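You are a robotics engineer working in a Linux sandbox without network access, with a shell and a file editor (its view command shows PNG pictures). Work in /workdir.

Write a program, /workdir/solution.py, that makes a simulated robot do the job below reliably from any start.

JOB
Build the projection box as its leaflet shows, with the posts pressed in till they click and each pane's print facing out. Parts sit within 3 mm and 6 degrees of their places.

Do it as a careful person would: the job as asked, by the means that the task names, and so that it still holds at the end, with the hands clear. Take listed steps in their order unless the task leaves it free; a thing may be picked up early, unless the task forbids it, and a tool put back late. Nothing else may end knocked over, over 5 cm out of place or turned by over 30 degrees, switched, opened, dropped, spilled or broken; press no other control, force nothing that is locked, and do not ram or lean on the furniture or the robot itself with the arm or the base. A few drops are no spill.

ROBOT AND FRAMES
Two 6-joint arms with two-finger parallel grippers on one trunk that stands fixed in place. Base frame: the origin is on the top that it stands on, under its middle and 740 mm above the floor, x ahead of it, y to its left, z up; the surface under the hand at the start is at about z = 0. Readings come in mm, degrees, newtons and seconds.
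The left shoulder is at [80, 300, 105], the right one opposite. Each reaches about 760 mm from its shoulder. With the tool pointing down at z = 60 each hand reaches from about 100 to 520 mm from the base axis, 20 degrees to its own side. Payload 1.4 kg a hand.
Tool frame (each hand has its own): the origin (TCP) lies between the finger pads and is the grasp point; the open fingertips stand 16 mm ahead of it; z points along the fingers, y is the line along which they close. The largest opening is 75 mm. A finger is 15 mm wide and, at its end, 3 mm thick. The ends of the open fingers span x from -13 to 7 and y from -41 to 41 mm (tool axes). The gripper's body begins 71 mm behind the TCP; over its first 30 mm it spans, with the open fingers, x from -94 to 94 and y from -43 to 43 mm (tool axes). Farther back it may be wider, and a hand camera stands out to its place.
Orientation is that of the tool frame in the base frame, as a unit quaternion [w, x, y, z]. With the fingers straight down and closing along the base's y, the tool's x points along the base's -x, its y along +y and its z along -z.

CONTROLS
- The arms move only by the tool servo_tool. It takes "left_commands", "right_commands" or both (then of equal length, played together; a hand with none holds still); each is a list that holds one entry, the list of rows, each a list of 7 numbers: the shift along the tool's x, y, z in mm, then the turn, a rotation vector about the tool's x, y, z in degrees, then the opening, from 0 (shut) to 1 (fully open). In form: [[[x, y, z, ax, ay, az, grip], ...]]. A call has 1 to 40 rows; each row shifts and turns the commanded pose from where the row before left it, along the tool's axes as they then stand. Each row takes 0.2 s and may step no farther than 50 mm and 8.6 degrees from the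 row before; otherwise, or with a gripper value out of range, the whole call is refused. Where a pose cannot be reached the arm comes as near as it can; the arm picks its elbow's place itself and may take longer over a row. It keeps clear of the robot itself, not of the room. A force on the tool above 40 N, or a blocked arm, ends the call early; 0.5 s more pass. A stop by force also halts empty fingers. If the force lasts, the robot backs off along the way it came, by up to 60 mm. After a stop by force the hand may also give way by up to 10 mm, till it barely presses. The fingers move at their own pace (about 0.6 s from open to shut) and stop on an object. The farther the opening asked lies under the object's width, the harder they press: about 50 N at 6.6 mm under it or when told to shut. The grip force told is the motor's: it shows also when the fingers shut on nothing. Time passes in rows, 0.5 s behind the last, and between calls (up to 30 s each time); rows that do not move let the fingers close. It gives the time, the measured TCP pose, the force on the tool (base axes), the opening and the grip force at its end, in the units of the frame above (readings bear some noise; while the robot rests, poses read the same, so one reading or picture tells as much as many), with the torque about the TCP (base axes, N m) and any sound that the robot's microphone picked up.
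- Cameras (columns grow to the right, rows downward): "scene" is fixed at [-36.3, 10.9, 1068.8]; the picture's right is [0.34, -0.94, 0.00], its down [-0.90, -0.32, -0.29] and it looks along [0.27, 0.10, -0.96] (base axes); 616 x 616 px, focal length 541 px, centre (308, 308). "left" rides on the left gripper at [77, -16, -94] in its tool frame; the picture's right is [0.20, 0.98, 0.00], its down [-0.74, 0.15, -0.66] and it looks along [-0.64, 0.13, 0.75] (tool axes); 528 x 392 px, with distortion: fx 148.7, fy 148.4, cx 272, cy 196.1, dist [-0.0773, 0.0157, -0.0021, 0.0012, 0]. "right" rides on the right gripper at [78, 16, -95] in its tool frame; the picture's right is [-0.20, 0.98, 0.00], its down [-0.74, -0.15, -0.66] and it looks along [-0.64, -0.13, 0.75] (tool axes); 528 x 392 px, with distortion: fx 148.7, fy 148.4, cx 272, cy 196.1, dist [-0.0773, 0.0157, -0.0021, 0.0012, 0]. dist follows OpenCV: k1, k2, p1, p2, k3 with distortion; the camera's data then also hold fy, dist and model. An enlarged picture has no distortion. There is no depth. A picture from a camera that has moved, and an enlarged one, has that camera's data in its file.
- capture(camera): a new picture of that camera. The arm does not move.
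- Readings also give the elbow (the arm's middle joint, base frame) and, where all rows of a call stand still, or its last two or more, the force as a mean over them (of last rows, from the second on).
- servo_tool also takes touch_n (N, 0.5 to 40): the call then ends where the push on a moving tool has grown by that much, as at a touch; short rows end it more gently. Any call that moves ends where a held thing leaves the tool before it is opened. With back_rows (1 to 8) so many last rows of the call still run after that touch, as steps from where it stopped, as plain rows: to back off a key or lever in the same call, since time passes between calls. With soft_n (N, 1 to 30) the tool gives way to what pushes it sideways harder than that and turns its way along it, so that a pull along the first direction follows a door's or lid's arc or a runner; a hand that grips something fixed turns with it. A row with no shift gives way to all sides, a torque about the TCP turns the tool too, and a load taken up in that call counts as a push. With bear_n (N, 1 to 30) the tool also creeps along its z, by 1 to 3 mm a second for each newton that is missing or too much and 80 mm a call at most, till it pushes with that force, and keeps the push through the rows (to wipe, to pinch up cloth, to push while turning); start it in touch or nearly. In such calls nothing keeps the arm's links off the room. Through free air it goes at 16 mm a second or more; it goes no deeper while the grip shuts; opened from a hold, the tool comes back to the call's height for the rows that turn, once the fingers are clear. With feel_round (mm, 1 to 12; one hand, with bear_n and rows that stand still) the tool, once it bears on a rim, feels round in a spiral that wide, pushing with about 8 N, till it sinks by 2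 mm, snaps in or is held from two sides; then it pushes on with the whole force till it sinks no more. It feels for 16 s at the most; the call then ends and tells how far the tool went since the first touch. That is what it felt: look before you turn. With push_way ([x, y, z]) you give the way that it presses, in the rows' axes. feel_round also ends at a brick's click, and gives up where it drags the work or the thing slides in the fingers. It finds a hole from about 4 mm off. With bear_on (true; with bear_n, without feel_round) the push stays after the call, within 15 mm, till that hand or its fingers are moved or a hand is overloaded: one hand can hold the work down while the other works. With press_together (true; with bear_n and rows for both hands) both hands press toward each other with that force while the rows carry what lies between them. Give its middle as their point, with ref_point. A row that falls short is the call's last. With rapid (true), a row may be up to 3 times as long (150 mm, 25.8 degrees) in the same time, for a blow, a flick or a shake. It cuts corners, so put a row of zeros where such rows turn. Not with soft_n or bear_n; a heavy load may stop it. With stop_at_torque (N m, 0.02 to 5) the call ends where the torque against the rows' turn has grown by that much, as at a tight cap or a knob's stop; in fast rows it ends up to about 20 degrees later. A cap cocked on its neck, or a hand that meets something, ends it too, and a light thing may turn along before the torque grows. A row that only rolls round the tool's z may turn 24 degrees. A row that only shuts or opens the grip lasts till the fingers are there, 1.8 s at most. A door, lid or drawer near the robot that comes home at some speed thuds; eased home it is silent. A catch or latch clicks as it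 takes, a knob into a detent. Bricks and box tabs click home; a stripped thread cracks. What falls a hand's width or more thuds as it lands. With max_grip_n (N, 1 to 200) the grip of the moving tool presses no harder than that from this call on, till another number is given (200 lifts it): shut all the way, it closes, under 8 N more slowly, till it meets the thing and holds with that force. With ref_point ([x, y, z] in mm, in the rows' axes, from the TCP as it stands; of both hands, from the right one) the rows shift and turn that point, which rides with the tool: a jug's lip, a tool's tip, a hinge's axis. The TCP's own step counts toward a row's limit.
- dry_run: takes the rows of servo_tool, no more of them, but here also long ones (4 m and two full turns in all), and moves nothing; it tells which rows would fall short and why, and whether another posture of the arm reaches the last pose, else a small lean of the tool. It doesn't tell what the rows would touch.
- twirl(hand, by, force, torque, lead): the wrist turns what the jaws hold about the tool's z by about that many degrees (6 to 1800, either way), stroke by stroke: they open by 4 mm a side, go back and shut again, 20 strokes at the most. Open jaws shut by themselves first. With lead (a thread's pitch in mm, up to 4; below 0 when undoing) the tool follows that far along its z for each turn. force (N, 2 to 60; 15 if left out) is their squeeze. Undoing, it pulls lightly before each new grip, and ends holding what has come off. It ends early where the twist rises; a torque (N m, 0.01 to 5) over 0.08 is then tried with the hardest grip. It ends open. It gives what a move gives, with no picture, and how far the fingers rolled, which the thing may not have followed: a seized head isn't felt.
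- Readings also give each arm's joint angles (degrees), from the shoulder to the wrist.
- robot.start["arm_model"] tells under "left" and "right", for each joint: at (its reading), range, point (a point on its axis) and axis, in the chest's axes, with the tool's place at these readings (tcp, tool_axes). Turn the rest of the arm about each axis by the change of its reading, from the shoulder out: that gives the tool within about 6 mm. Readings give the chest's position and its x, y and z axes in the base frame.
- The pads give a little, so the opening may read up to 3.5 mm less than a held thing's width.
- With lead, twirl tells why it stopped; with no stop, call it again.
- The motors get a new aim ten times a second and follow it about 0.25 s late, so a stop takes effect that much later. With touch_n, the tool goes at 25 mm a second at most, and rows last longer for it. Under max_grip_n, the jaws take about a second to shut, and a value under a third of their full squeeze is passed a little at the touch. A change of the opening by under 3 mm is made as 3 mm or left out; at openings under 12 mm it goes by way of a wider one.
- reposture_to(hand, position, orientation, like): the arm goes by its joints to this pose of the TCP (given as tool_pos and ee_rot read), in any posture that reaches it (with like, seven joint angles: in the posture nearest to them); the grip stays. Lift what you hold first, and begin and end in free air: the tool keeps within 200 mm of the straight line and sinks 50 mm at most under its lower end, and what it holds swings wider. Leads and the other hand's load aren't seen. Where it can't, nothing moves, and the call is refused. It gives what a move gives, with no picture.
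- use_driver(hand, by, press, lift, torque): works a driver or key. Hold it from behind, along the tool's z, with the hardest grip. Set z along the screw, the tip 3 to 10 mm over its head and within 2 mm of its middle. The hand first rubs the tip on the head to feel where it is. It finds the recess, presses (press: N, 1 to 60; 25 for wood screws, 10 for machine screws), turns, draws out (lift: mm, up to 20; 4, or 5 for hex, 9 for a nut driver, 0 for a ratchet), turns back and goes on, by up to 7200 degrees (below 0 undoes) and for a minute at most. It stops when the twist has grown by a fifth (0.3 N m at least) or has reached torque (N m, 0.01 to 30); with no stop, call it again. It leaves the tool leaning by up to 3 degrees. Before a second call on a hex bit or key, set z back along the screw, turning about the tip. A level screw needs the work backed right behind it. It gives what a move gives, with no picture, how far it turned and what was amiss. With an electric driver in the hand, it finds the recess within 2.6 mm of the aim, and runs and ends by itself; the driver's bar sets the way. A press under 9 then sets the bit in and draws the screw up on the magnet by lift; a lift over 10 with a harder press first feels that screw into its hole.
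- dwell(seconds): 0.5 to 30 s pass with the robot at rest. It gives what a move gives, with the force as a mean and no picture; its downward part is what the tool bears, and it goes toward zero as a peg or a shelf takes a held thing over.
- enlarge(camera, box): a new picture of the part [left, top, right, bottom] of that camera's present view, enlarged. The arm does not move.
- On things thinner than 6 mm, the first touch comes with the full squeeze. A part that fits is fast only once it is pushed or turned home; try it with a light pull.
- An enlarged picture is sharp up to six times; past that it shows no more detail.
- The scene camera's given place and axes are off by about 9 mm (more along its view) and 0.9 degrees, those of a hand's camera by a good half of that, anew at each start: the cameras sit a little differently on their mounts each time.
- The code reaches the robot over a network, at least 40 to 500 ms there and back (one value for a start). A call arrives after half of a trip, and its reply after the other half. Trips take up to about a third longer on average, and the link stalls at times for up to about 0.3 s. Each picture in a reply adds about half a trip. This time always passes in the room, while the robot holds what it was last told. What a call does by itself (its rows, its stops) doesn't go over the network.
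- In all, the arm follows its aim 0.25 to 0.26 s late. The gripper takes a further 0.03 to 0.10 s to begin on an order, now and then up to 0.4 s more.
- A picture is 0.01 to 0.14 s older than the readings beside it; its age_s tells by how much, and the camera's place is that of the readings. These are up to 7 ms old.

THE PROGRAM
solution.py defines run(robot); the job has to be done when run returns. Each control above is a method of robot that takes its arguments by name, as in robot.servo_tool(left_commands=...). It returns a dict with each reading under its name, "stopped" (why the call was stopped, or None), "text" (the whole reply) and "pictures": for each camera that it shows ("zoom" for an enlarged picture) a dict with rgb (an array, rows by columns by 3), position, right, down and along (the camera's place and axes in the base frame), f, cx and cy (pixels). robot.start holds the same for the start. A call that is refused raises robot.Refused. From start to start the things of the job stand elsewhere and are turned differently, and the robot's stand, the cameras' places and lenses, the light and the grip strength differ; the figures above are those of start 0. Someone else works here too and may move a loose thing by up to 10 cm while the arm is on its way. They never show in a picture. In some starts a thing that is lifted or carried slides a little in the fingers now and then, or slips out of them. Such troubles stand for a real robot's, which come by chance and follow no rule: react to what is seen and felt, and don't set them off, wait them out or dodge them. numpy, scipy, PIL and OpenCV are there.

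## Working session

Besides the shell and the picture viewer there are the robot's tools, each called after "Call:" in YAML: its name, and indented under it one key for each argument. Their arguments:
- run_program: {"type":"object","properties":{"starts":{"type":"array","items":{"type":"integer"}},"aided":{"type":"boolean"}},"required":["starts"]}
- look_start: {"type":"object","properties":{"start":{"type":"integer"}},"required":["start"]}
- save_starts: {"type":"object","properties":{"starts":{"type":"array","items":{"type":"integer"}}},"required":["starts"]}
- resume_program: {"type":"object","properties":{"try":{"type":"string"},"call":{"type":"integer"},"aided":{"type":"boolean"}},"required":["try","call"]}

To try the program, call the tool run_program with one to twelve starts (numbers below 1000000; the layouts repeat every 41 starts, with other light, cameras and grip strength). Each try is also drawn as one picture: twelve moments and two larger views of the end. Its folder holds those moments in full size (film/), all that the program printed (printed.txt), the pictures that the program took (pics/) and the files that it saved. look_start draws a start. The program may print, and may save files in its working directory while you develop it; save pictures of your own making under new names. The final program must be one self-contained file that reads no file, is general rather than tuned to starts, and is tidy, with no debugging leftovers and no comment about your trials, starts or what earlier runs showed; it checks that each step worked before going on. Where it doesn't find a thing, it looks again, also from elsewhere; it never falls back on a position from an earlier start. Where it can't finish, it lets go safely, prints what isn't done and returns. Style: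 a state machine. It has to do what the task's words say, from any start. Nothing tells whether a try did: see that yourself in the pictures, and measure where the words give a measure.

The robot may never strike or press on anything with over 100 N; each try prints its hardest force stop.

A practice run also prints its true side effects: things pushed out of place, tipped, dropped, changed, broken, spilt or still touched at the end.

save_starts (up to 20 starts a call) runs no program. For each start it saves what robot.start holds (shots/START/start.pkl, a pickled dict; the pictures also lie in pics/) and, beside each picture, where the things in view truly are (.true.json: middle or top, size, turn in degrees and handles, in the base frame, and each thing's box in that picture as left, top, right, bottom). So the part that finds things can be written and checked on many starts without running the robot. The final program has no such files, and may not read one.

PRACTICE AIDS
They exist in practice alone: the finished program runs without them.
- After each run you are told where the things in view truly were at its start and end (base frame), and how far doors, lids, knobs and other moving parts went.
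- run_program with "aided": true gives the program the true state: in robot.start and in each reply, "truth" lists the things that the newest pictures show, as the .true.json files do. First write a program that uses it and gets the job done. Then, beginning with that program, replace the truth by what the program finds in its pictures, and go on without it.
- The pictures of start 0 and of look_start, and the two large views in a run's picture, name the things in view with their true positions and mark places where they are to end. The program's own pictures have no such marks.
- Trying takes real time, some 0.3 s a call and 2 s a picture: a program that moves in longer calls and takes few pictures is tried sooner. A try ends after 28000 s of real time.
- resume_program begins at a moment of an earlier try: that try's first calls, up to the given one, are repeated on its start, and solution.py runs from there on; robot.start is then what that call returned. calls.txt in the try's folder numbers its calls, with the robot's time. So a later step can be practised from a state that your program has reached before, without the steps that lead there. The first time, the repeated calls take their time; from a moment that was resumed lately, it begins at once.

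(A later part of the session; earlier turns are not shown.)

```bash
cd /workdir; cat src/g_cell.py src/h_plan.py
```

```text
# ----------------------------------------------------------------------------- what stands where

PARK = {1: np.array([-25.0, -35, 95, 60, 90, 0]), -1: np.array([-3.0, -35, 95, 60, 90, 0])}
IN_HAND, SLID = spread(3, 0.8, 3, 0.8, 3, 0.8), spread(10, 1, 10, 1, 14, 1)
EFFORTS = (25, 700), (17, 1200), (11, 2000)
VIEW = unit(np.array([0, -0.55, 1]))


class Lost(Trouble):
    """A thing is not where it was thought to be."""

    def __init__(self, thing):
        super().__init__("the " + thing.name + " is not where it was")
        self.thing = thing


class Thing:
    """A part. Loose, it lies at T with covariance cov, or is missing; mounted, it has a seat in the base's frame."""

    def __init__(self, name, shape):
        self.name, self.shape = name, shape
        self.T = self.cov = self.seat = self.first_seen = self.last_seen = None
        self.lift, self.grudges = LIFT, {side: np.zeros(len(shape.grasps)) for side in SIDES.values()}

    def shun(self, arm, k):
        """Makes a grasp that gave trouble, and those like it, dearer."""
        apart = twist(inv(self.shape.grasps[k]) @ self.shape.grasps)
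        self.grudges[arm.side] += 1.5 * np.exp(-(norm(apart[:, :3]) / 25) ** 2 - (norm(apart[:, 3:]) / 25) ** 2)


class Seat:
    """A place on the base: the part's pose there, how deep it sinks in, the points that go in first, and the push it needs."""

    def __init__(self, name, T, depth, entries, forces=(6, 12), clicks=False):
        self.name, self.T, self.depth, self.entries = name, T, depth, np.array(entries, float)
        self.forces, self.clicks, self.thing = forces, clicks, None


class Cell:
    """The arms and the things round them."""

    def __init__(self, robot):
        self.robot, start = robot, robot.start
        self.calibration = Calibration({side: inv(read_pose(start, name)) @ camera_pose(start["pictures"][name])
                                        for name, side in SIDES.items()})
        self.arms = [Arm(robot, name, self.calibration) for name in SIDES]
        self.scene = Eye(robot, "scene")
        self.base, self.leaflet, post = Thing("base", base_shape()), Thing("leaflet", leaflet_shape()), post_shape()
        self.things = [self.leaflet, self.base, Thing("block", block_shape()), Thing("boss", boss_shape()), Thing("top", top_shape()),
                       Thing("blue pane", front_shape()), Thing("green pane", side_shape()),
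                       *(Thing("post", post) for _ in CORNERS)]
        self.base.seat = np.eye(4)
        self.stand = Boxes.spanning((-60, -55, 0), (55, 55, 800))
        for y in (-300, 300):
            self.stand += Boxes.spanning((10, y - 110, 0), (110, y + 110, 22), (10, y - 50, 0), (110, y + 50, 70))

    def other(self, arm):
        return self.arms[arm is self.arms[0]]

    def place_of(self, thing):
        for arm in self.arms:
            if arm.load is thing:
                return arm.tool @ arm.hold
        if thing.seat is None:
            return thing.T
        return None if self.base.T is None else self.calibration.base() @ thing.seat

    def missing(self):
        return [thing for thing in self.things if self.place_of(thing) is None and (thing.seat is None or thing is self.base)]

    def lose(self, thing):
        if self.place_of(thing) is not None:
            thing.last_seen = self.place_of(thing)
        thing.T = None
        for arm in self.arms:
            arm.load = None if arm.load is thing else arm.load

    def standing(self, skip):
        held = [arm.load for arm in self.arms]
        places = [(thing, self.place_of(thing)) for thing in self.things if thing not in held and thing not in skip]
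        return [(thing, T) for thing, T in places if T is not None]

    def fence(self):
        """The arms keep to the area that the kit was laid out in, and above all that has not been found."""
        ys = [thing.first_seen[1, 3] for thing in self.things if thing.first_seen is not None] + [-220, 430]
        rear = 460 if self.leaflet.T is None else self.leaflet.T[0, 3]
        boxes = Boxes.spanning((rear + 180, -1200, 0), (1200, 1200, 900), (-500, -1200, 0), (1200, min(ys) - 180, 900),
                               (-500, max(ys) + 220, 0), (1200, 1200, 900))
        for thing in self.missing():
            height = 135 if thing is self.base and len(self.calibration.places) else apply(thing.shape.rests[0][0], thing.shape.corners)[:, 2].max()
            boxes += Boxes.spanning((rear if thing is self.leaflet else 130, -1200, -500), (1200, 1200, height + 8))
        return boxes

    def boxes(self, skip=()):
        return sum((thing.shape.solid.at(T) for thing, T in self.standing(skip)), self.stand + self.fence())

    def carried(self, arm):
        return np.zeros((0, 4)) if arm.load is None else placed(arm.load.shape.spheres, arm.hold)

    def spheres(self, arm, q=None, width=None, loaded=True):
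        """An arm's spheres in a posture; its links are counted thicker, so that the other arm keeps off them."""
        q = arm.q if q is None else q
        hand = np.r_[hand_spheres(arm.side, arm.width if width is None else width), self.carried(arm)[:None if loaded else 0]]
        return np.concatenate([link_spheres(arm.side, q) + (0, 0, 0, 8), placed(hand, self.calibration.tool(arm.side, q))], -2)

    def space(self, arm, width=None, alone=False):
        other = np.zeros((0, 4)) if alone else self.spheres(self.other(arm))
        return Space(arm.side, self.calibration, self.boxes(), other, max(arm.width, width or 0), self.carried(arm), 18.0)

    def parts_of(self, thing):
        return [part for part in self.things if part.seat is not None] if thing is self.base else [thing]

    def model_of(self, thing):
        """A thing's edges; those of the base come with all that is mounted on it."""
        if thing is not self.base:
            return thing.shape.model
        model = Model()
        for part in self.parts_of(thing):
            model.join(part.shape.model, part.seat)
        return model

    def body(self, eye, scale=0.8):
        """The robot as boxes, without the camera that looks."""
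        return sum((cubes(self.spheres(arm, loaded=False)[:-2 if arm is eye else None], scale) for arm in self.arms), self.stand)

    def screens(self, eye, skip):
        """All that can hide something from a camera, in that camera's frame."""
        shown = [thing for thing in self.things if thing not in skip and self.place_of(thing) is not None]
        return sum((thing.shape.model.screen(self.place_of(thing)) for thing in shown), self.body(eye)).at(inv(eye.camera))

    # ------------------------------------------------------------------------- moving about

    def go(self, arm, q, opening=None, efforts=((25, 500),)):
        """Takes an arm to a posture, clear of everything; tells whether there was a way."""
        space = self.space(arm, opening)
        for margin, tries in efforts if space.clearance(q) > 0 else ():
            path = Router(space, arm.q, q, margin).route(tries)
            if path is not None:
                arm.opening = arm.opening if opening is None else opening
                arm.swing(path, (0.8 if arm.load else 1.0) * min(margin / 22, 1))
                return True
        return False

    def travel(self, arm, q, opening=None, other_stays=False):
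        """Takes an arm to a posture; the other arm makes room if it has to and may."""
        if room(q) < 0.5:
            raise Trouble("a pose is out of reach")
        if self.go(arm, q, opening):
            return
        if not other_stays:
            self.park(self.other(arm))
        if not self.go(arm, q, opening, EFFORTS):
            raise Trouble("no free way for the " + arm.name + " arm")

    def parked(self, arm):
        return abs(arm.q - PARK[arm.side]).max() < 4

    def park(self, arm):
        """Takes an arm out of the way; if the other one bars its way, that goes first."""
        for one, efforts in ((arm, EFFORTS[:2]), (self.other(arm), EFFORTS), (arm, EFFORTS)):
            if not (self.parked(arm) or self.parked(one)):
                self.go(one, PARK[one.side], None, efforts)

    def postures(self, arm, middle, distance, count=30000):
        """Random postures from which the camera looks down on a point from about that distance, and the camera's poses."""
        slope = np.arcsin(RANDOM.uniform(0.15, 1, count)) / DEG
        toward = about(2, RANDOM.uniform(0, 360, count)) @ about(1, 90 + slope)
        R = toward @ about(2, RANDOM.uniform(0, 360, count)) @ rot(RANDOM.normal(size=(count, 3)) * 8) @ rot(np.cross(VIEW, EZ) / DEG)
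        eyes = middle - toward[..., 2] * distance * np.exp(RANDOM.normal(size=(count, 1)) * 0.25)
        q = inverse(arm.side, pose(eyes, R) @ inv(arm.mount)) - self.calibration.values[arm.side][:6]
        q = q[(room(q) > 6) & (q[:, 0] > -100) & (q[:, 0] < 125)]
        return q, self.calibration.tool(arm.side, q) @ arm.mount

    def viewpoint(self, arm, points, distance, dislike=lambda rays: 0.0, skip=(), avoid=np.zeros((0, 4)), near=None):
        """A free posture from which the camera has these points in plain view."""
        middle = points.mean(0)
        q, C = self.postures(arm, middle, distance)
        seen = apply(inv(C), middle[None])[:, 0]
        rays = unit(middle - C[:, :3, 3])
        costs = dislike(rays) + abs(np.log(norm(seen) / distance)) * 2.5 + np.maximum(np.arccos(unit(seen) @ VIEW) / DEG - 14, 0) / 12
        costs += norm((q - arm.q) * Router.WEIGHTS) / 1200 if near is None else norm((q - near) * Router.WEIGHTS) / 350
        space, order = self.space(arm), np.zeros(0, int)
        space.other = np.r_[space.other, avoid]
        for some in np.array_split(np.argsort(costs), len(q) // 400 + 1):
            if len(order) < 250 and len(some):
                costs[some] += tightness(space.clearance(q[some]), 26, 14)
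                order = np.r_[order, some[np.isfinite(costs[some])]]
        order = order[np.argsort(costs[order])[:60]]
        screens = sum((thing.shape.model.screen(T) for thing, T in self.standing(skip)),
                      self.stand + cubes(self.spheres(self.other(arm), loaded=False)))
        hand = np.r_[hand_spheres(arm.side, arm.width)[:-2], self.carried(arm) + (0, 0, 0, 8)]
        for k in order:
            own = cubes(placed(hand, C[k] @ inv(arm.mount)))
            costs[k] += 4 * (screens + own).hit(C[k, :3, 3], points, 0.0, 0.97).mean() + screens.hit(C[k, :3, 3], points, 1.03, 3.0).mean()
        if not len(order):
            raise Trouble("no place to look from")
        return q[order[costs[order].argmin()]]

    # ------------------------------------------------------------------------- measuring

    def sight(self, arm, thing, T, cov):
        """Measures a thing that is expected at T with that covariance, and notes its place."""
        X, screens = inv(arm.camera) @ T, self.screens(arm, [thing])
        if self.other(arm).load is not thing:
            screens += thing.shape.rack(T, arm.camera)
        picture = arm.shoot(apply(X, thing.shape.corners), 10 + 2 * cov[:3, :3].trace() ** 0.5 * arm.lens["f"] / norm(X[:3, 3]))
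        found = fit(thing.shape.model, [picture], [X], cov, screens, tries=2500)
        if found.share < 0.5 or found.count < 25:
            raise Lost(thing)
        thing.T, thing.cov = arm.camera @ found.X, found.error()
        return found

    def doubt(self, arm, thing):
        """How unsure a thing's place is, seen from an arm's present posture."""
        shaken = carry(arm.doubt(), inv(self.place_of(thing)) @ arm.camera)
        return thing.cov + shaken + carry(spread(2.5, 1.0), pose(thing.shape.middle))

    def in_hand(self, arm, pictures=None):
        """Measures how the held part sits in the fingers, in which it may have slid; gives the covariance."""
        thing, X = arm.load, inv(arm.mount) @ arm.hold
        cov, screens = carry(IN_HAND, inv(arm.hold)), self.screens(arm, [thing])
        pictures = pictures or [arm.shoot(apply(X, thing.shape.corners), 12)]
        found = fit(thing.shape.model, pictures, [X], cov, screens, tries=2500)
        if found.share < 0.7 and in_view(thing.shape.model, pictures[0], X, screens) > 0.4:
            slid = fit(thing.shape.model, [arm.shoot(apply(X, thing.shape.corners), 30)], [X], carry(SLID, inv(arm.hold)), screens, 8, 5000)
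            found = slid if slid.score > found.score + 0.08 else found
        if found.score < 0.5:
            return cov
        arm.hold = arm.mount @ found.X
        return found.error()

    def base_in(self, arm, pictures, looseness=1.0):
        """The fit of the base, with all that is mounted on it, in an arm's pictures."""
        X = inv(arm.camera) @ self.calibration.base()
        cov = carry(arm.doubt(), inv(X)) + spread(2, 2, 0.3, 0.1, 0.1, 0.8) * looseness ** 2
        found = fit(self.model_of(self.base), pictures, [X], cov, self.screens(arm, self.parts_of(self.base)), tries=2000)
        if found.share < 0.55 or found.count < 100:
            raise Lost(self.base)
        return found

    def pictures_of(self, arm, thing, Z, seat, close):
        """The base and a part at Z in one picture; if close, a second one of where the two meet."""
        X = inv(arm.camera) @ self.calibration.base()
        pictures = [arm.shoot(apply(X, np.r_[self.base.shape.corners, apply(Z, thing.shape.corners)]), 8)]
        if close:
            entries = apply(raised(seat.T, seat.depth), seat.entries)
            pictures.append(arm.shoot(apply(X, (entries[:, None] + 24 * np.r_[np.eye(3), -np.eye(3)]).reshape(-1, 3)), 0))
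        return pictures

    def over_base(self, arm, thing, Z, cov, seat, close=True):
        """Measures a part that is expected at Z in the base's frame."""
        pictures = self.pictures_of(arm, thing, Z, seat, close)
        base = self.base_in(arm, pictures)
        X = base.X @ Z
        found = fit(thing.shape.model, pictures, [X], cov, self.screens(arm, [thing]), tries=2500)
        if found.share < 0.5 or found.count < 25:
            raise Lost(thing)
        return inv(base.X) @ found.X, found.error() + carry(3 * base.cov, inv(Z))


# ----------------------------------------------------------------------------- choosing grasps and hand-overs

HAND_OVER_COST = 2.5


class Plan:
    """The hands and grasps by which a part passes from where it is to its seat; the meetings are its poses at the hand-overs."""

    def __init__(self, thing, seat, cost, holds, meetings, turn):
        self.thing, self.seat, self.cost, self.holds, self.meetings, self.turn = thing, seat, cost, holds, meetings, turn


class Planner:
    """Finds the cheapest chain of grasps for a part; a hand-over is worked out only once it lies on the best chain."""

    def __init__(self, cell, thing, daring=0.0):
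        self.cell, self.thing, self.shape, self.daring = cell, thing, thing.shape, daring
        self.boxes = cell.boxes([thing])
        self.meetings, self.pools = {}, {}

    def space(self, arm, width, other=np.zeros((0, 4)), floor=0.0, load=np.zeros((0, 4))):
        return Space(arm.side, self.cell.calibration, self.boxes, other, min(width, OPENING), load, floor)

    def rate(self, arm, tools, spare, floor, daring, other=np.zeros((0, 4))):
        """The cost of each grasp for which the tool has to pass through these poses, and the postures."""
        shape = self.shape
        q = arm.readings(np.stack(tools, 1))
        gaps = np.full(len(q), -999.0)
        for width in np.unique(shape.widths):
            some = (room(q).min(1) > 0) & (shape.widths == width)
            if some.any():
                gaps[some] = self.space(arm, width + spare, other, floor).clearance(q[some]).min(1)
        costs = tightness(room(q).min(1) + 2 * daring, 5, 4) + tightness(gaps + 2 * daring, 1.5, 4)
        return costs + shape.costs + self.thing.grudges[arm.side], q

    def pick_costs(self, arm):
        shape, T, other = self.shape, self.thing.T, self.cell.other(arm)
        tools = [raised(T, h) @ shape.grasps for h in (0, self.thing.lift)]
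        tools += [T @ shape.grasps @ backed((shape.ways + STAND_OFF) * f) for f in (0.5, 1)]
        floor = np.clip(apply(T, shape.corners)[:, 2].min() - 4, 0, 8)
        parked = self.cell.spheres(other, PARK[other.side], OPENING, False) + (0, 0, 0, 15)
        return self.rate(arm, tools, APPROACH * (1 - 0.4 * self.daring), floor, self.daring, parked)[0]

    def seat_costs(self, arm, seat, grasps):
        """The costs of mounting the part by each grasp, and the best of the part's like turns for each.
        More is dared with the grasp that the hand has now, since it never is quite the one that was planned."""
        costs, daring = [], self.daring + (np.arange(len(grasps)) == arm.grasp) * (arm.load is self.thing)
        for turn in self.shape.turns:
            T = self.cell.calibration.base() @ seat.T @ turn
            tools = [raised(T, h) @ grasps for h in (0, seat.depth / 2, seat.depth + RISE)]
            cost, q = self.rate(arm, tools + [moved(tools[0], self.shape.rises[:, None] * EZ)], RELEASE, 0.0, daring)
            cost += 0.012 * np.arccos(np.clip(-grasps[:, 2, 2], -1, 1)) / DEG
            some = np.isfinite(cost)
            if seat.clicks and some.any():
                aims = pressing(arm.side, q[some, 0], inv(grasps[some])[:, :3, 3], seat.forces[-1])
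                hand = placed(hand_spheres(arm.side, 20), forward(arm.side, aims))
                gaps = np.minimum(own_gap(link_spheres(arm.side, aims), hand), (self.cell.stand.distance(hand[..., :3]) - hand[..., 3]).min(-1) + 15)
                cost[some] += tightness(room(aims) + daring[some], 1, 2) + tightness(gaps + 2 * daring[some], 7, 5)
            costs.append(cost)
        return np.min(costs, 0), np.argmin(costs, 0)

    def pass_costs(self, giver, grasps):
        """A first guess of the cost of a hand-over from each grasp to each other one."""
        shape, count = self.shape, len(grasps)
        hands = [np.array([placed(hand_spheres(side, w + RELEASE)[::1], G) for G, w in zip(all_grasps, shape.widths)])
                 for side, all_grasps in ((giver.side, grasps), (-giver.side, shape.grasps))]
        facing = grasps[:, :3, 2] @ shape.grasps[:, :3, 2].T
        gaps = np.zeros((count, count))
        for k, row in enumerate(facing < 0.65):
            if row.any():
                gaps[k, row] = gap_between(hands[1][row], hands[0][k])
        return HAND_OVER_COST + tightness(gaps, 6, 6) + 0.8 * abs(facing + 0.3) + shape.costs + self.thing.grudges[-giver.side]

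    def meeting(self, giver, G, k):
        """The cost of passing the part from the giver's grasp G to the other hand's grasp k, and the part's pose for it."""
        taker, shape, calibration = self.cell.other(giver), self.shape, self.cell.calibration
        if giver.side not in self.pools:
            q = RANDOM.uniform((0, -45, 25, -75, 15, -105), (100, 50, 160, 75, 165, 105), (60000, 6))
            near = abs(forward(giver.side, q)[:, :3, 3] - (330, 0, 300)) < (110, 190, 100)
            q = q[near.all(1)][:5000]
            self.pools[giver.side] = q, calibration.tool(giver.side, q)
        q, tools = self.pools[giver.side]
        across = inv(G) @ shape.grasps[k]
        rough = room(inverse(taker.side, tools @ across) - calibration.values[taker.side][:6])
        best = np.argsort(-np.minimum(rough, room(q)))[:12]
        best = best[rough[best] > 5]
        ways = np.array([0, 0.5, 1])
        coming = taker.readings((tools[best] @ across)[:, None] @ backed(ways * (shape.ways[k] + STAND_OFF)))
        leaving = giver.readings(tools[best][:, None] @ backed(ways * 50))
        costs = tightness(np.minimum(room(coming), room(leaving)).min(1), 4, 5)
        width = min(shape.widths[k] + APPROACH, OPENING)
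        for n in np.flatnonzero(np.isfinite(costs)):
            T = tools[best[n]] @ inv(G)
            held = self.cell.spheres(giver, leaving[n, 0], 20, False), self.cell.spheres(taker, coming[n, 0], width, False)
            close = min(self.space(taker, width, held[0]).clearance(coming[n]).min(), self.space(giver, 30, held[1]).clearance(leaving[n]).min())
            wide = min(self.space(taker, width, floor=120).clearance(coming[n]).min(), self.space(giver, 30, floor=120).clearance(leaving[n]).min(),
                       self.boxes.distance(apply(T, shape.corners)).min())
            costs[n] += tightness(close, 5, 6) + tightness(wide, 22, 10)
        if not np.isfinite(costs).any():
            return np.inf, None
        return costs.min(), tools[best[costs.argmin()]] @ inv(G)

    def plan(self, seat, limit=np.inf):
        """The best plan that costs less than the limit, or None."""
        cell, shape = self.cell, self.shape
        holder = next((arm for arm in cell.arms if arm.load is self.thing), None)
        grasps = [shape.grasps.copy() for _ in cell.arms]
        starts = [np.full(len(shape.grasps), np.inf) if holder else self.pick_costs(arm) for arm in cell.arms]
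        if holder:
            grasps[cell.arms.index(holder)][holder.grasp] = inv(holder.hold)
            starts[cell.arms.index(holder)][holder.grasp] = 0.0
        ends, turns = zip(*(self.seat_costs(arm, seat, G) for arm, G in zip(cell.arms, grasps)))
        passes = None
        for _ in range(500):
            cost, holds = self.cheapest(starts, passes, ends)
            if passes is None and min(cost, limit) > np.min(starts) + np.min(ends) + HAND_OVER_COST:
                passes = [self.pass_costs(arm, G) for arm, G in zip(cell.arms, grasps)]
                continue
            if not cost < limit:
                return None
            links = [(a, i, k) for (a, i), (_, k) in zip(holds, holds[1:])]
            fresh = [link for link in links if link not in self.meetings]
            if not fresh:
                a, k = holds[-1]
                return Plan(self.thing, seat, cost, [(cell.arms[a], k) for a, k in holds],
                            [self.meetings[link][1] for link in links], shape.turns[turns[a][k]])
            for a, i, k in fresh:
                self.meetings[a, i, k] = self.meeting(cell.arms[a], grasps[a][i], k)
                passes[a][i, k] += max(self.meetings[a, i, k][0] - 1.5, 0)
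        return None

    @staticmethod
    def cheapest(starts, passes, ends):
        """The cheapest chain of (arm, grasp) with at most three hand-overs."""
        best = np.inf, []
        for first in (0, 1):
            arm, costs, trail = first, starts[first], []
            for _ in range(4 if passes else 1):
                k = int((costs + ends[arm]).argmin())
                if costs[k] + ends[arm][k] < best[0]:
                    holds = [(arm, k)]
                    for before in trail[::-1]:
                        holds.insert(0, (1 - holds[0][0], int(before[holds[0][1]])))
                    best = costs[k] + ends[arm][k], holds
                if passes:
                    table = costs[:, None] + passes[arm]
                    trail.append(table.argmin(0))
                    arm, costs = 1 - arm, table.min(0)
        return best
```

```bash
cd /workdir; cat src/i_hands.py src/f_shapes.py
```

```text
# ----------------------------------------------------------------------------- taking and passing parts

def calibrate(cell, arm, count=6):
    """Looks at the base from the postures about which the arm's model is least sure."""
    calibration, done = cell.calibration, 0
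    for _ in range(2 * count):
        middle = apply(calibration.base(), BASE_TOP * EZ)
        q, C = cell.postures(arm, middle, 280, 12000)
        eye = C[:, :3, 3] - middle
        q = q[(eye[:, 2] > 0.55 * norm(eye)) & (norm(eye) > 190) & (norm(eye) < 400)][:200]
        gaps = cell.space(arm).clearance(q)
        q = q[gaps > max(min(45 if done else 70, gaps.max(initial=0) - 8), 28)][:16]
        if not len(q):
            continue
        gains = [np.linalg.slogdet(calibration.doubt(arm.side, v))[1] * (done > 0) - norm((v - arm.q) * Router.WEIGHTS) / 500 for v in q]
        try:
            cell.travel(arm, q[np.argmax(gains)])
            X = inv(arm.camera) @ calibration.base()
            found = cell.base_in(arm, [arm.shoot(apply(X, cell.base.shape.corners), 10 if done else 28)], 1.0 if done else 4.0)
        except Trouble:
            continue
        if found.share > 0.65:
            calibration.learn(arm.side, arm.q, arm.push, found)
            done += 1
        if done == count:
            break
    return done


def stand_off(arm, shape, T, k):
    return arm.readings(T @ shape.grasps[k] @ backed(shape.ways[k] + STAND_OFF))


def locate(cell, arm, thing, k):
    """Measures a loose part from a posture like the one that will take it; a doubtful fit is set against all other ways to rest."""
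    shape = thing.shape
    face = thing.T[:3, :3] @ shape.face
    points = apply(thing.T, shape.corners + 0.2 * (shape.middle - shape.corners))

    def dislike(rays):
        return 6 * np.maximum(0.45 * norm(face) - abs(rays @ face), 0) + 6 * np.maximum(abs(rays[:, 2] + 0.77) - 0.08, 0)

    cell.travel(arm, cell.viewpoint(arm, points, 230, dislike, [thing], near=stand_off(arm, shape, thing.T, k)))
    try:
        score = cell.sight(arm, thing, thing.T, cell.doubt(arm, thing)).score
    except Lost:
        score = 0.0
    found = spot(cell, arm, arm.shoot(), thing) if score < 0.85 else None
    if found and found.score > score + 0.06:
        thing.T, thing.cov = arm.camera @ found.X, found.error()
    elif not score:
        raise Lost(thing)


def approach(cell, arm, thing, k):
    """Brings the open fingers up to a part and measures it from there; tells how far off it was."""
    shape, T, passed = thing.shape, cell.place_of(thing), cell.other(arm).load is thing
    cell.travel(arm, stand_off(arm, shape, T, k), min(shape.widths[k] + APPROACH, OPENING), passed)
    cell.sight(arm, thing, T, cell.doubt(arm, thing) if passed else thing.cov + carry(spread(3.0, 1.0), pose(shape.middle)))
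    return twist(inv(T @ shape.grasps[k]) @ thing.T @ shape.grasps[k])


def grip(arm, thing, k):
    """Slides the fingers round a part that has just been measured, and shuts them."""
    shape = thing.shape
    goal = thing.T @ shape.grasps[k]
    arm.glide(goal @ backed(shape.ways[k]), 6, relax=False)
    arm.glide(goal @ backed(shape.ways[k] - 14), 5, relax=False)
    arm.settle(goal @ backed(shape.ways[k] - 14), 2.5)
    arm.glide(goal, 5, relax=False)
    arm.settle(goal)
    G = inv(thing.T) @ arm.tool
    arm.fingers(0.0)
    if not max(shape.widths[k] - 4.5, SHUT) < arm.width < shape.widths[k] + 3:
        arm.fingers(min(shape.widths[k] + APPROACH, OPENING))
        arm.glide(arm.tool @ backed(shape.ways[k]))
        raise Trouble("the fingers did not get the " + thing.name)
    # The pads square the part; only what lies in their plane stays as it was before they shut.
    slip = twist(inv(shape.grasps[k]) @ G) * (1, 0, 1, 0, 1, 0)
    arm.load, arm.grasp, arm.hold = thing, k, inv(shape.grasps[k] @ step(slip))


def let_go(arm, shift):
    """Opens the fingers and takes them off the part by a shift."""
    thing, k = arm.load, arm.grasp
    thing.T, arm.load = arm.tool @ arm.hold, None
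    arm.fingers(min(thing.shape.widths[k] + RELEASE, OPENING))
    arm.glide(moved(arm.tool, shift), 5)


def hand_over(cell, giver, k, T):
    """The other hand takes the part, which is held out to it at T, by grasp k."""
    thing, taker = giver.load, cell.other(giver)
    cell.travel(giver, giver.readings(T @ inv(giver.hold)))
    thing.cov = cell.in_hand(giver) + spread(2, 1)
    approach(cell, taker, thing, k)
    grip(taker, thing, k)
    let_go(giver, -50 * giver.tool[:3, 2])
    cell.in_hand(taker)


def withdraw(cell, arm):
    """Takes a hand that is close to something straight out: an empty one back along its fingers, a loaded one upward."""
    space = cell.space(arm)
    if space.clearance(arm.q) > 8:
        return
    ways = np.arange(10, 141, 10.0)[:, None]
    back = -arm.tool[:3, 2]
    directions = [EZ, unit(2 * EZ + back), back] if arm.load else [back, unit(EZ + back), EZ]
    options = []
    for n, direction in enumerate(directions):
        q = arm.readings(moved(arm.tool, ways * direction))
        gaps = np.where(np.minimum.accumulate(room(q)) > 1, space.clearance(q), -999)
        worth = np.minimum(gaps, 15) + 2 * np.minimum.accumulate(gaps) - 0.02 * ways[:, 0] - 4 * n
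        options.append((worth.max(), ways[worth.argmax()] * direction))
    worth, shift = max(options, key=lambda option: option[0])
    if worth > -500:
        arm.glide(moved(arm.tool, shift), 5)


def put_down(cell, arm):
    """Lays the held part on a free spot of the worktop, as low as it can lie."""
    thing, rests = arm.load, np.concatenate(arm.load.shape.rests)
    T = moved(rests[RANDOM.integers(len(rests), size=3000)], RANDOM.uniform((220, -350, 0), (450, 350, 0), (3000, 3)))
    q = arm.readings(np.stack([T, raised(T, LIFT)], 1) @ inv(arm.hold))
    T, q = T[room(q).min(1) > 5], q[room(q).min(1) > 5]
    space = cell.space(arm, OPENING, alone=True)
    space.floor = -15.0
    costs = tightness(space.clearance(q).min(1), 6, 8) + apply(T, thing.shape.middle[None])[:, 0, 2] / 15 + abs(T[:, 1, 3]) / 300
    if not np.isfinite(costs).any():
        raise Trouble("no place to put the " + thing.name + " down")
    cell.travel(arm, q[costs.argmin(), 1])
    arm.glide(raised(T[costs.argmin()], -4) @ inv(arm.hold), 3)
    let_go(arm, -thing.shape.ways[arm.grasp] * arm.tool[:3, 2])
    thing.cov, thing.lift = carry(spread(6, 6), pose(thing.shape.middle)), LIFT


# ----------------------------------------------------------------------------- the kit's parts

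BASE_TOP, POST_HEIGHT, POST_PLACE = 18.0, 100.0, 65.0
APPROACH, RELEASE = 26.0, 14.0
LIFT, RISE, STAND_OFF = 45.0, 22.0, 10.0
CORNERS = list(itertools.product((-1, 1), repeat=2))


class Shape:
    """A kind of part: its edges, its solids, its coloured spots, the turns that leave it the same, and the ways to rest and to hold it."""

    def __init__(self, model, solid, marks, turns=1, face=(0, 0, 0)):
        self.model, self.solid, self.face = model, solid, np.array(face, float)
        self.marks = [(kind, np.array(points, float).reshape(-1, 3)) for kind, points in marks]
        self.rests, self.unrest = [], spread(4.5, 4.5, 4.5, 4, 4, 6)
        self.socket, self.tumble = Boxes(), 0.04
        self.turns = pose(R=about(2, np.arange(turns) * 360 / turns))
        self.corners = solid.corners()
        self.middle = (self.corners.min(0) + self.corners.max(0)) / 2
        skin = solid.skin(18)
        self.spheres = np.column_stack([skin, np.full(len(skin), 1.0)])
        self.grasps = np.zeros((0, 4, 4))
        self.widths, self.costs, self.ways, self.rises = np.zeros((4, 0))

    def rest(self, tip=(0, 0, 0), yaws=range(0, 360, 15), height=4.0):
        """Adds the poses of the part when tipped by that turn, with its lowest point at that height."""
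        T = pose(R=rot(tip))
        self.rests.append(pose(R=about(2, yaws)) @ raised(T, height - apply(T, self.corners)[:, 2].min()))

    def grounded(self, T, eye):
        """The pose T slid along the line of sight till the part is as high as it rests."""
        rest = max((rests[0] for rests in self.rests), key=lambda R: R[2, :3] @ T[2, :3])
        middle = apply(T, self.middle)
        return moved(T, (middle - eye) * (apply(rest, self.middle)[2] - middle[2]) / (middle[2] - eye[2]))

    def rack(self, T, C):
        """What hides the part at T from a camera at C while it stands in its rack, in the camera's frame."""
        return self.socket.at(inv(C) @ T) if tilt_of(T) < 10 else Boxes()

    def clearance(self, G, width):
        hand = np.r_[hand_spheres(1, width), hand_spheres(-1, width)[-3:]]
        return (self.solid.distance(apply(G, hand[:, :3])) - hand[:, 3]).min(-1)

    def exit(self, poses, ways, width):
        """How far an open hand has to go through these poses to be well clear of the part; NaN if it would brush it."""
        away = np.minimum(*(self.clearance(poses, w) for w in (0, width + RELEASE))) > 12
        last = away.argmax() if away.any() else len(ways) - 1
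        return ways[last] if self.clearance(poses[:last + 1], width + RELEASE).min() > 1 else np.nan

    def pinch(self, points, across, along, pitches, width, cost, turns=(0,), leeway=10):
        """Adds grasps that close across an axis at these points, with the fingers pitched about it.
        The hand comes to a grasp along the fingers (way), and leaves a mounted part upward (rise)."""
        backs, ways = np.arange(0, leeway + 1, 2.0), np.arange(5, 81, 5.0)
        for point, pitch, flip in itertools.product(points, pitches, (1, -1)):
            y = flip * np.array(across, float)
            z = rot(np.multiply(across, pitch)) @ along
            R = np.column_stack([np.cross(y, z), y, z])
            options = pose(point - R @ (-3, 0, 3) - backs[:, None] * z, R)
            clear = self.clearance(options, width + 4) > 1.5
            G = options[clear.argmax()]
            way, rise = self.exit(G @ backed(ways), ways, width), self.exit(moved(G, ways[:, None] * EZ), ways, width)
            if clear.any() and way > 0:
                self.grasps = np.r_[self.grasps, pose(R=about(2, turns)) @ G]
                row = width, cost + 0.05 * backs[clear.argmax()], max(way, 30), rise if cost < 1 else np.nan
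                self.widths, self.costs, self.ways, self.rises = np.c_[[self.widths, self.costs, self.ways, self.rises],
                                                                       np.tile(row, (len(turns), 1)).T]


def backed(way):
    return pose(-np.asarray(way, float)[..., None] * EZ)


def base_model():
    model = Model()
    model.rectangle((-99.9, 99.9), (-99.9, 99.9), BASE_TOP - 0.1, BRIGHT, EZ, 5)
    for x, y in np.array(CORNERS) * POST_PLACE:
        model.rectangle((x - 6.35, x + 6.35), (y - 6.35, y + 6.35), BASE_TOP, DARK, EZ)
    model.rectangle((80, 94), (-35, 35), BASE_TOP + 0.6, GREEN, EZ)
    model.rectangle((-35, 35), (-94, -80), BASE_TOP + 0.6, BLUE, EZ)
    for y in (-12, 12):
        model.cylinder(20, y, (19, 29), 3.6, DARK)
        model.circle((20, y, 29), 3.6, DARK, EZ, 1, -1)
    return model


def spots(xs, ys, zs):
    return list(itertools.product(xs, ys, zs))


def leaflet_shape():
    def on_sheet(across, down):
        return 155 * (1 - down / 295), 210 - across, 266 - 251 * down / 295

    model = Model()
    model.outline([on_sheet(*corner) for corner in ((0, 0), (420, 0), (420, 295), (0, 295))], BRIGHT)
    solid = Boxes([pose((86, 0, 130), about(1, 31.7))], [(20, 215, 152)]) + Boxes.spanning((60, -215, 0), (185, 215, 100))
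    shape = Shape(model, solid, [(ORANGE, on_sheet(*spot)) for spot in ((197, 43), (296, 42), (160, 93), (261, 93), (361, 233))])
    shape.rests, shape.unrest = [pose(R=about(2, np.arange(-45, 46, 3.0)))], spread(7, 7, 7, 0.8, 1.2, 2.5)
    return shape


def base_shape():
    along = (0, -30, -15, 15, 30)
    shape = Shape(base_model(), Boxes.spanning((-100, -100, 0), (100, 100, BASE_TOP), (16, -16, BASE_TOP), (24, 16, 30)),
                  [(BLUE, spots(along, (-83, -91), [BASE_TOP])), (GREEN, spots((83, 91), along, [BASE_TOP])),
                   (BRIGHT, spots((-45, -88, 45), (-45, 45, 88), [BASE_TOP]))])
    shape.rest(yaws=range(0, 360, 5), height=0.0)
    shape.unrest = spread(6, 6, 6, 1, 1, 4)
    return shape


def block_shape():
    model = Model()
    profile = np.array([(-36, 0, 0), (36, 0, 0), (36, 0, 54), (4, 0, 54), (4, 0, 22), (-36, 0, 22)], float)
    faces = [-EZ, EX, EZ, -EX, EZ, -EX]
    for k, (a, b) in enumerate(zip(profile, np.roll(profile, -1, 0))):
        for s in (-1, 1):
            model.edge(a + 24 * s * EY, b + 24 * s * EY, (faces[k], s * EY), ORANGE)
        model.edge(a - 24 * EY, a + 24 * EY, (faces[k - 1], faces[k]), ORANGE if k != 4 else -1)
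    model.circle((-16, 0, 22), 6.25, DARK, EZ)
    model.opaque = Boxes.spanning((-36, -24, 0), (36, 24, 22), (4, -24, 0), (36, 24, 54))
    shape = Shape(model, model.opaque, [(ORANGE, [(12, 0, 18)] + spots((-30, 30), (-18, 18), (5, 17)) + spots((10, 30), (-18, 18), [48]))])
    for tip in ((0, 0, 0), (90, 0, 0), (-90, 0, 0), (180, 0, 0), (0, 90, 0), (0, -90, 0), (0, -141, 0)):
        shape.rest(tip, range(0, 360, 20))
    shape.unrest = spread(5, 7)
    shape.pinch([(20, 0, 39)], EY, -EZ, range(-165, 181, 15), 48, 0.0)
    shape.pinch([(20, 0, 41)], EX, -EZ, range(-105, 106, 15), 32, 0.2)
    shape.pinch([(20, 0, 13), (-20, 0, 11)], EY, -EZ, range(-150, 181, 30), 48, 1.0)
    shape.pinch([(20, 0, 27)], EZ, -EX, range(-120, 121, 30), 54, 1.0)
    return shape


def boss_shape():
    model = Model()
    model.cylinder(0, 0, (0, 21), 14, ORANGE)
    model.circle((0, 0, 21.5), 13.5, ORANGE, EZ, 1, CREASE)
    model.circle((0, 0, 0), 14, ORANGE, -EZ, 1, CREASE)
    model.cylinder(0, 0, (-16.8, 0), 6, ORANGE)
    model.circle((0, 0, -16.8), 6, ORANGE, -EZ, 1, CREASE)
    model.circle((0, 0, -18), 4.8, ORANGE, -EZ, 1, CREASE)
    solid = Boxes([flat(0, 0, 11, a) for a in (0, 60, 120)] + [flat(0, 0, -9, 0)], [(12.2, 7, 11)] * 3 + [(4.5, 4.5, 9)])
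    shape, turns = Shape(model, solid, [(ORANGE, [(0, 0, 11), (0, 0, -10)] + spots((-7, 7), (-7, 7), (4, 18)))], 12), np.arange(0, 180, 30)
    shape.rest(yaws=[0])
    shape.rest((180, 0, 0), [0])
    shape.rest((0, 90, 0), range(0, 360, 20))
    shape.pinch([(0, 0, 19)], EY, -EZ, range(-60, 61, 15), 28, 0.0, turns)
    shape.pinch([(0, 0, 11)], EY, -EZ, [s * a for a in range(75, 166, 15) for s in (-1, 1)] + [180], 28, 0.2, turns)
    shape.pinch([(0, 0, -13)], EY, EZ, range(-60, 61, 30), 12, 0.6, turns)
    return shape


def post_shape():
    model = Model()
    for x, y in CORNERS:
        lo, hi = np.sort([[1.9 * x, 1.9 * y, 0], [10 * x, 10 * y, POST_HEIGHT - 1.4]], 0)
        model.box(lo, hi, DARK, skip=lambda a, b: min(abs(a[0]), abs(a[1])) < 5 and a[2] != b[2], opaque=False)
    for R, side in itertools.product(about(2, (0, 90, 180, 270)), (-1, 1)):
        model.line(R @ (10, 1.9 * side, 1), R @ (10, 1.9 * side, POST_HEIGHT - 3), R @ (0, -side, 0), CREASE, R @ EX)
    model.opaque += Boxes.spanning((-10, -10, 0), (10, 10, POST_HEIGHT - 1.4))
    model.box((-6, -6, -10.8), (6, 6, 0), DARK, skip=lambda a, b: a[2] == b[2] == 0)
    model.cylinder(0, 0, (POST_HEIGHT, 110.5), 3, CREASE)
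    model.circle((0, 0, 112), 1.5, CREASE, EZ)
    model.circle((0, 0, 110.5), 3, CREASE, EZ)
    shape = Shape(model, Boxes.spanning((-10, -10, 0), (10, 10, POST_HEIGHT), (-3, -3, -12), (3, 3, 112)),
                  [(DARK, [(0, 0, 50)] + spots((-5, 5), (-5, 5), (8, 35, 65, 92)))], 4)
    shape.rest(yaws=range(0, 90, 18), height=8.0)
    shape.rest((0, 90, 0), range(0, 360, 12))
    shape.socket, shape.tumble = Boxes.spanning((-13, -13, -13), (13, 13, -0.3)), 0.15
    shape.pinch([(0, 0, 85)], EY, -EZ, range(-130, 131, 10), 20, 0.0, (0, 90))
    shape.pinch([(0, 0, 50), (0, 0, 15)], EY, EX, [a + b for a in range(-45, 46, 15) for b in (0, 180)], 20, 0.8, (0, 90))
    return shape


def pane_shape(solid_kind, sheet_kind, *strokes):
    """A pane with its print, given as runs of (x, z) points, on the face toward -y."""
    model = Model()
    sheet = (-59.5, -1.5, 0), (59.5, 1.5, 97.3)
    model.box(*sheet, sheet_kind, -1, opaque=False)
    model.box((-44, -3.5, 80), (44, 3.5, 98), solid_kind, -1)
    model.tinted = Boxes.spanning(*sheet)
    for stroke in strokes:
        for (x0, z0), (x1, z1) in zip(stroke, stroke[1:]):
            model.line((x0, -1.8, z0 - 0.3), (x1, -1.8, z1 - 0.3), EX if x0 == x1 else EZ, STROKE, -EY)
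    shape = Shape(model, model.tinted + model.opaque, [(solid_kind, spots((0, -35, -18, 18, 35), [0], (96, 85)))], face=EY)
    shape.socket, shape.tumble = Boxes.spanning((-65, -7, 0), (-40, 7, 20), (40, -7, 0), (65, 7, 20)), 0.22
    shape.rest(yaws=range(-174, 0, 12), height=8.0)
    shape.rest((90, 0, 0))
    shape.pinch([(0, 0, 90)], EY, -EZ, range(-80, 81, 5), 7, 0.0)
    shape.pinch([(-28, 0, 90), (28, 0, 90)], EY, -EZ, range(-100, 101, 10), 7, 0.3)
    shape.pinch([(x, 0, z) for x in (-47, 47) for z in (15, 60)], EY, -EZ, range(-150, 181, 30), 3, 1.0, leeway=0)
    return shape


def front_shape():
    return pane_shape(BLUE, PALE_BLUE, [(-36, 2), (-36, 22), (4, 22), (4, 54), (36, 54), (36, 2)], [(-30, 22), (-30, 44), (-2, 44), (-2, 22)])


def side_shape():
    return pane_shape(GREEN, PALE_GREEN, [(-24, 2), (-24, 54), (24, 54), (24, 2)])


def top_shape():
    model = Model()
    model.rectangle((-79, 79), (-79, 79), 1.5, PALE_YELLOW, trim=4)
    for x, y in np.array(CORNERS) * POST_PLACE:
        model.circle((x, y, 1.5), 3.35, PALE_YELLOW, wall=-1)
    model.box((-28, 40, 3), (28, 50, 21.5), YELLOW)
    model.rectangle((-36, 36), (-24, 24), 3, STROKE, EZ)
    model.line((4, -24, 3), (4, 24, 3), EX, STROKE, EZ)
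    model.circle((-16, 0, 3), 14, STROKE, EZ)
    model.tinted = Boxes.spanning((-79, -79, 0), (79, 79, 3))
    shape = Shape(model, model.tinted + model.opaque,
                  [(YELLOW, spots((0, -22, -11, 11, 22), [45], (18, 10))), (PALE_YELLOW, spots((0, -70, 70), (0, -70, 70), [2]))], face=EZ)
    shape.rest(yaws=range(0, 360, 10), height=10.0)
    shape.unrest = spread(4, 4, 7, 4, 4, 5)
    shape.pinch([(0, 45, 17)], EY, -EZ, range(-70, 71, 10), 10, 0.0)
    shape.pinch([(0, 45, 17)], EX, -EZ, range(-70, 71, 10), 56, 0.4)
    edges = [(65, 0), (-65, 0), (0, -65), (40, 65), (-40, 65), (65, -40), (-65, -40)]
    shape.pinch([(x, y, 1.5) for x, y in edges], EZ, EX, range(0, 360, 30), 3, 1.0, leeway=0)
    return shape
```

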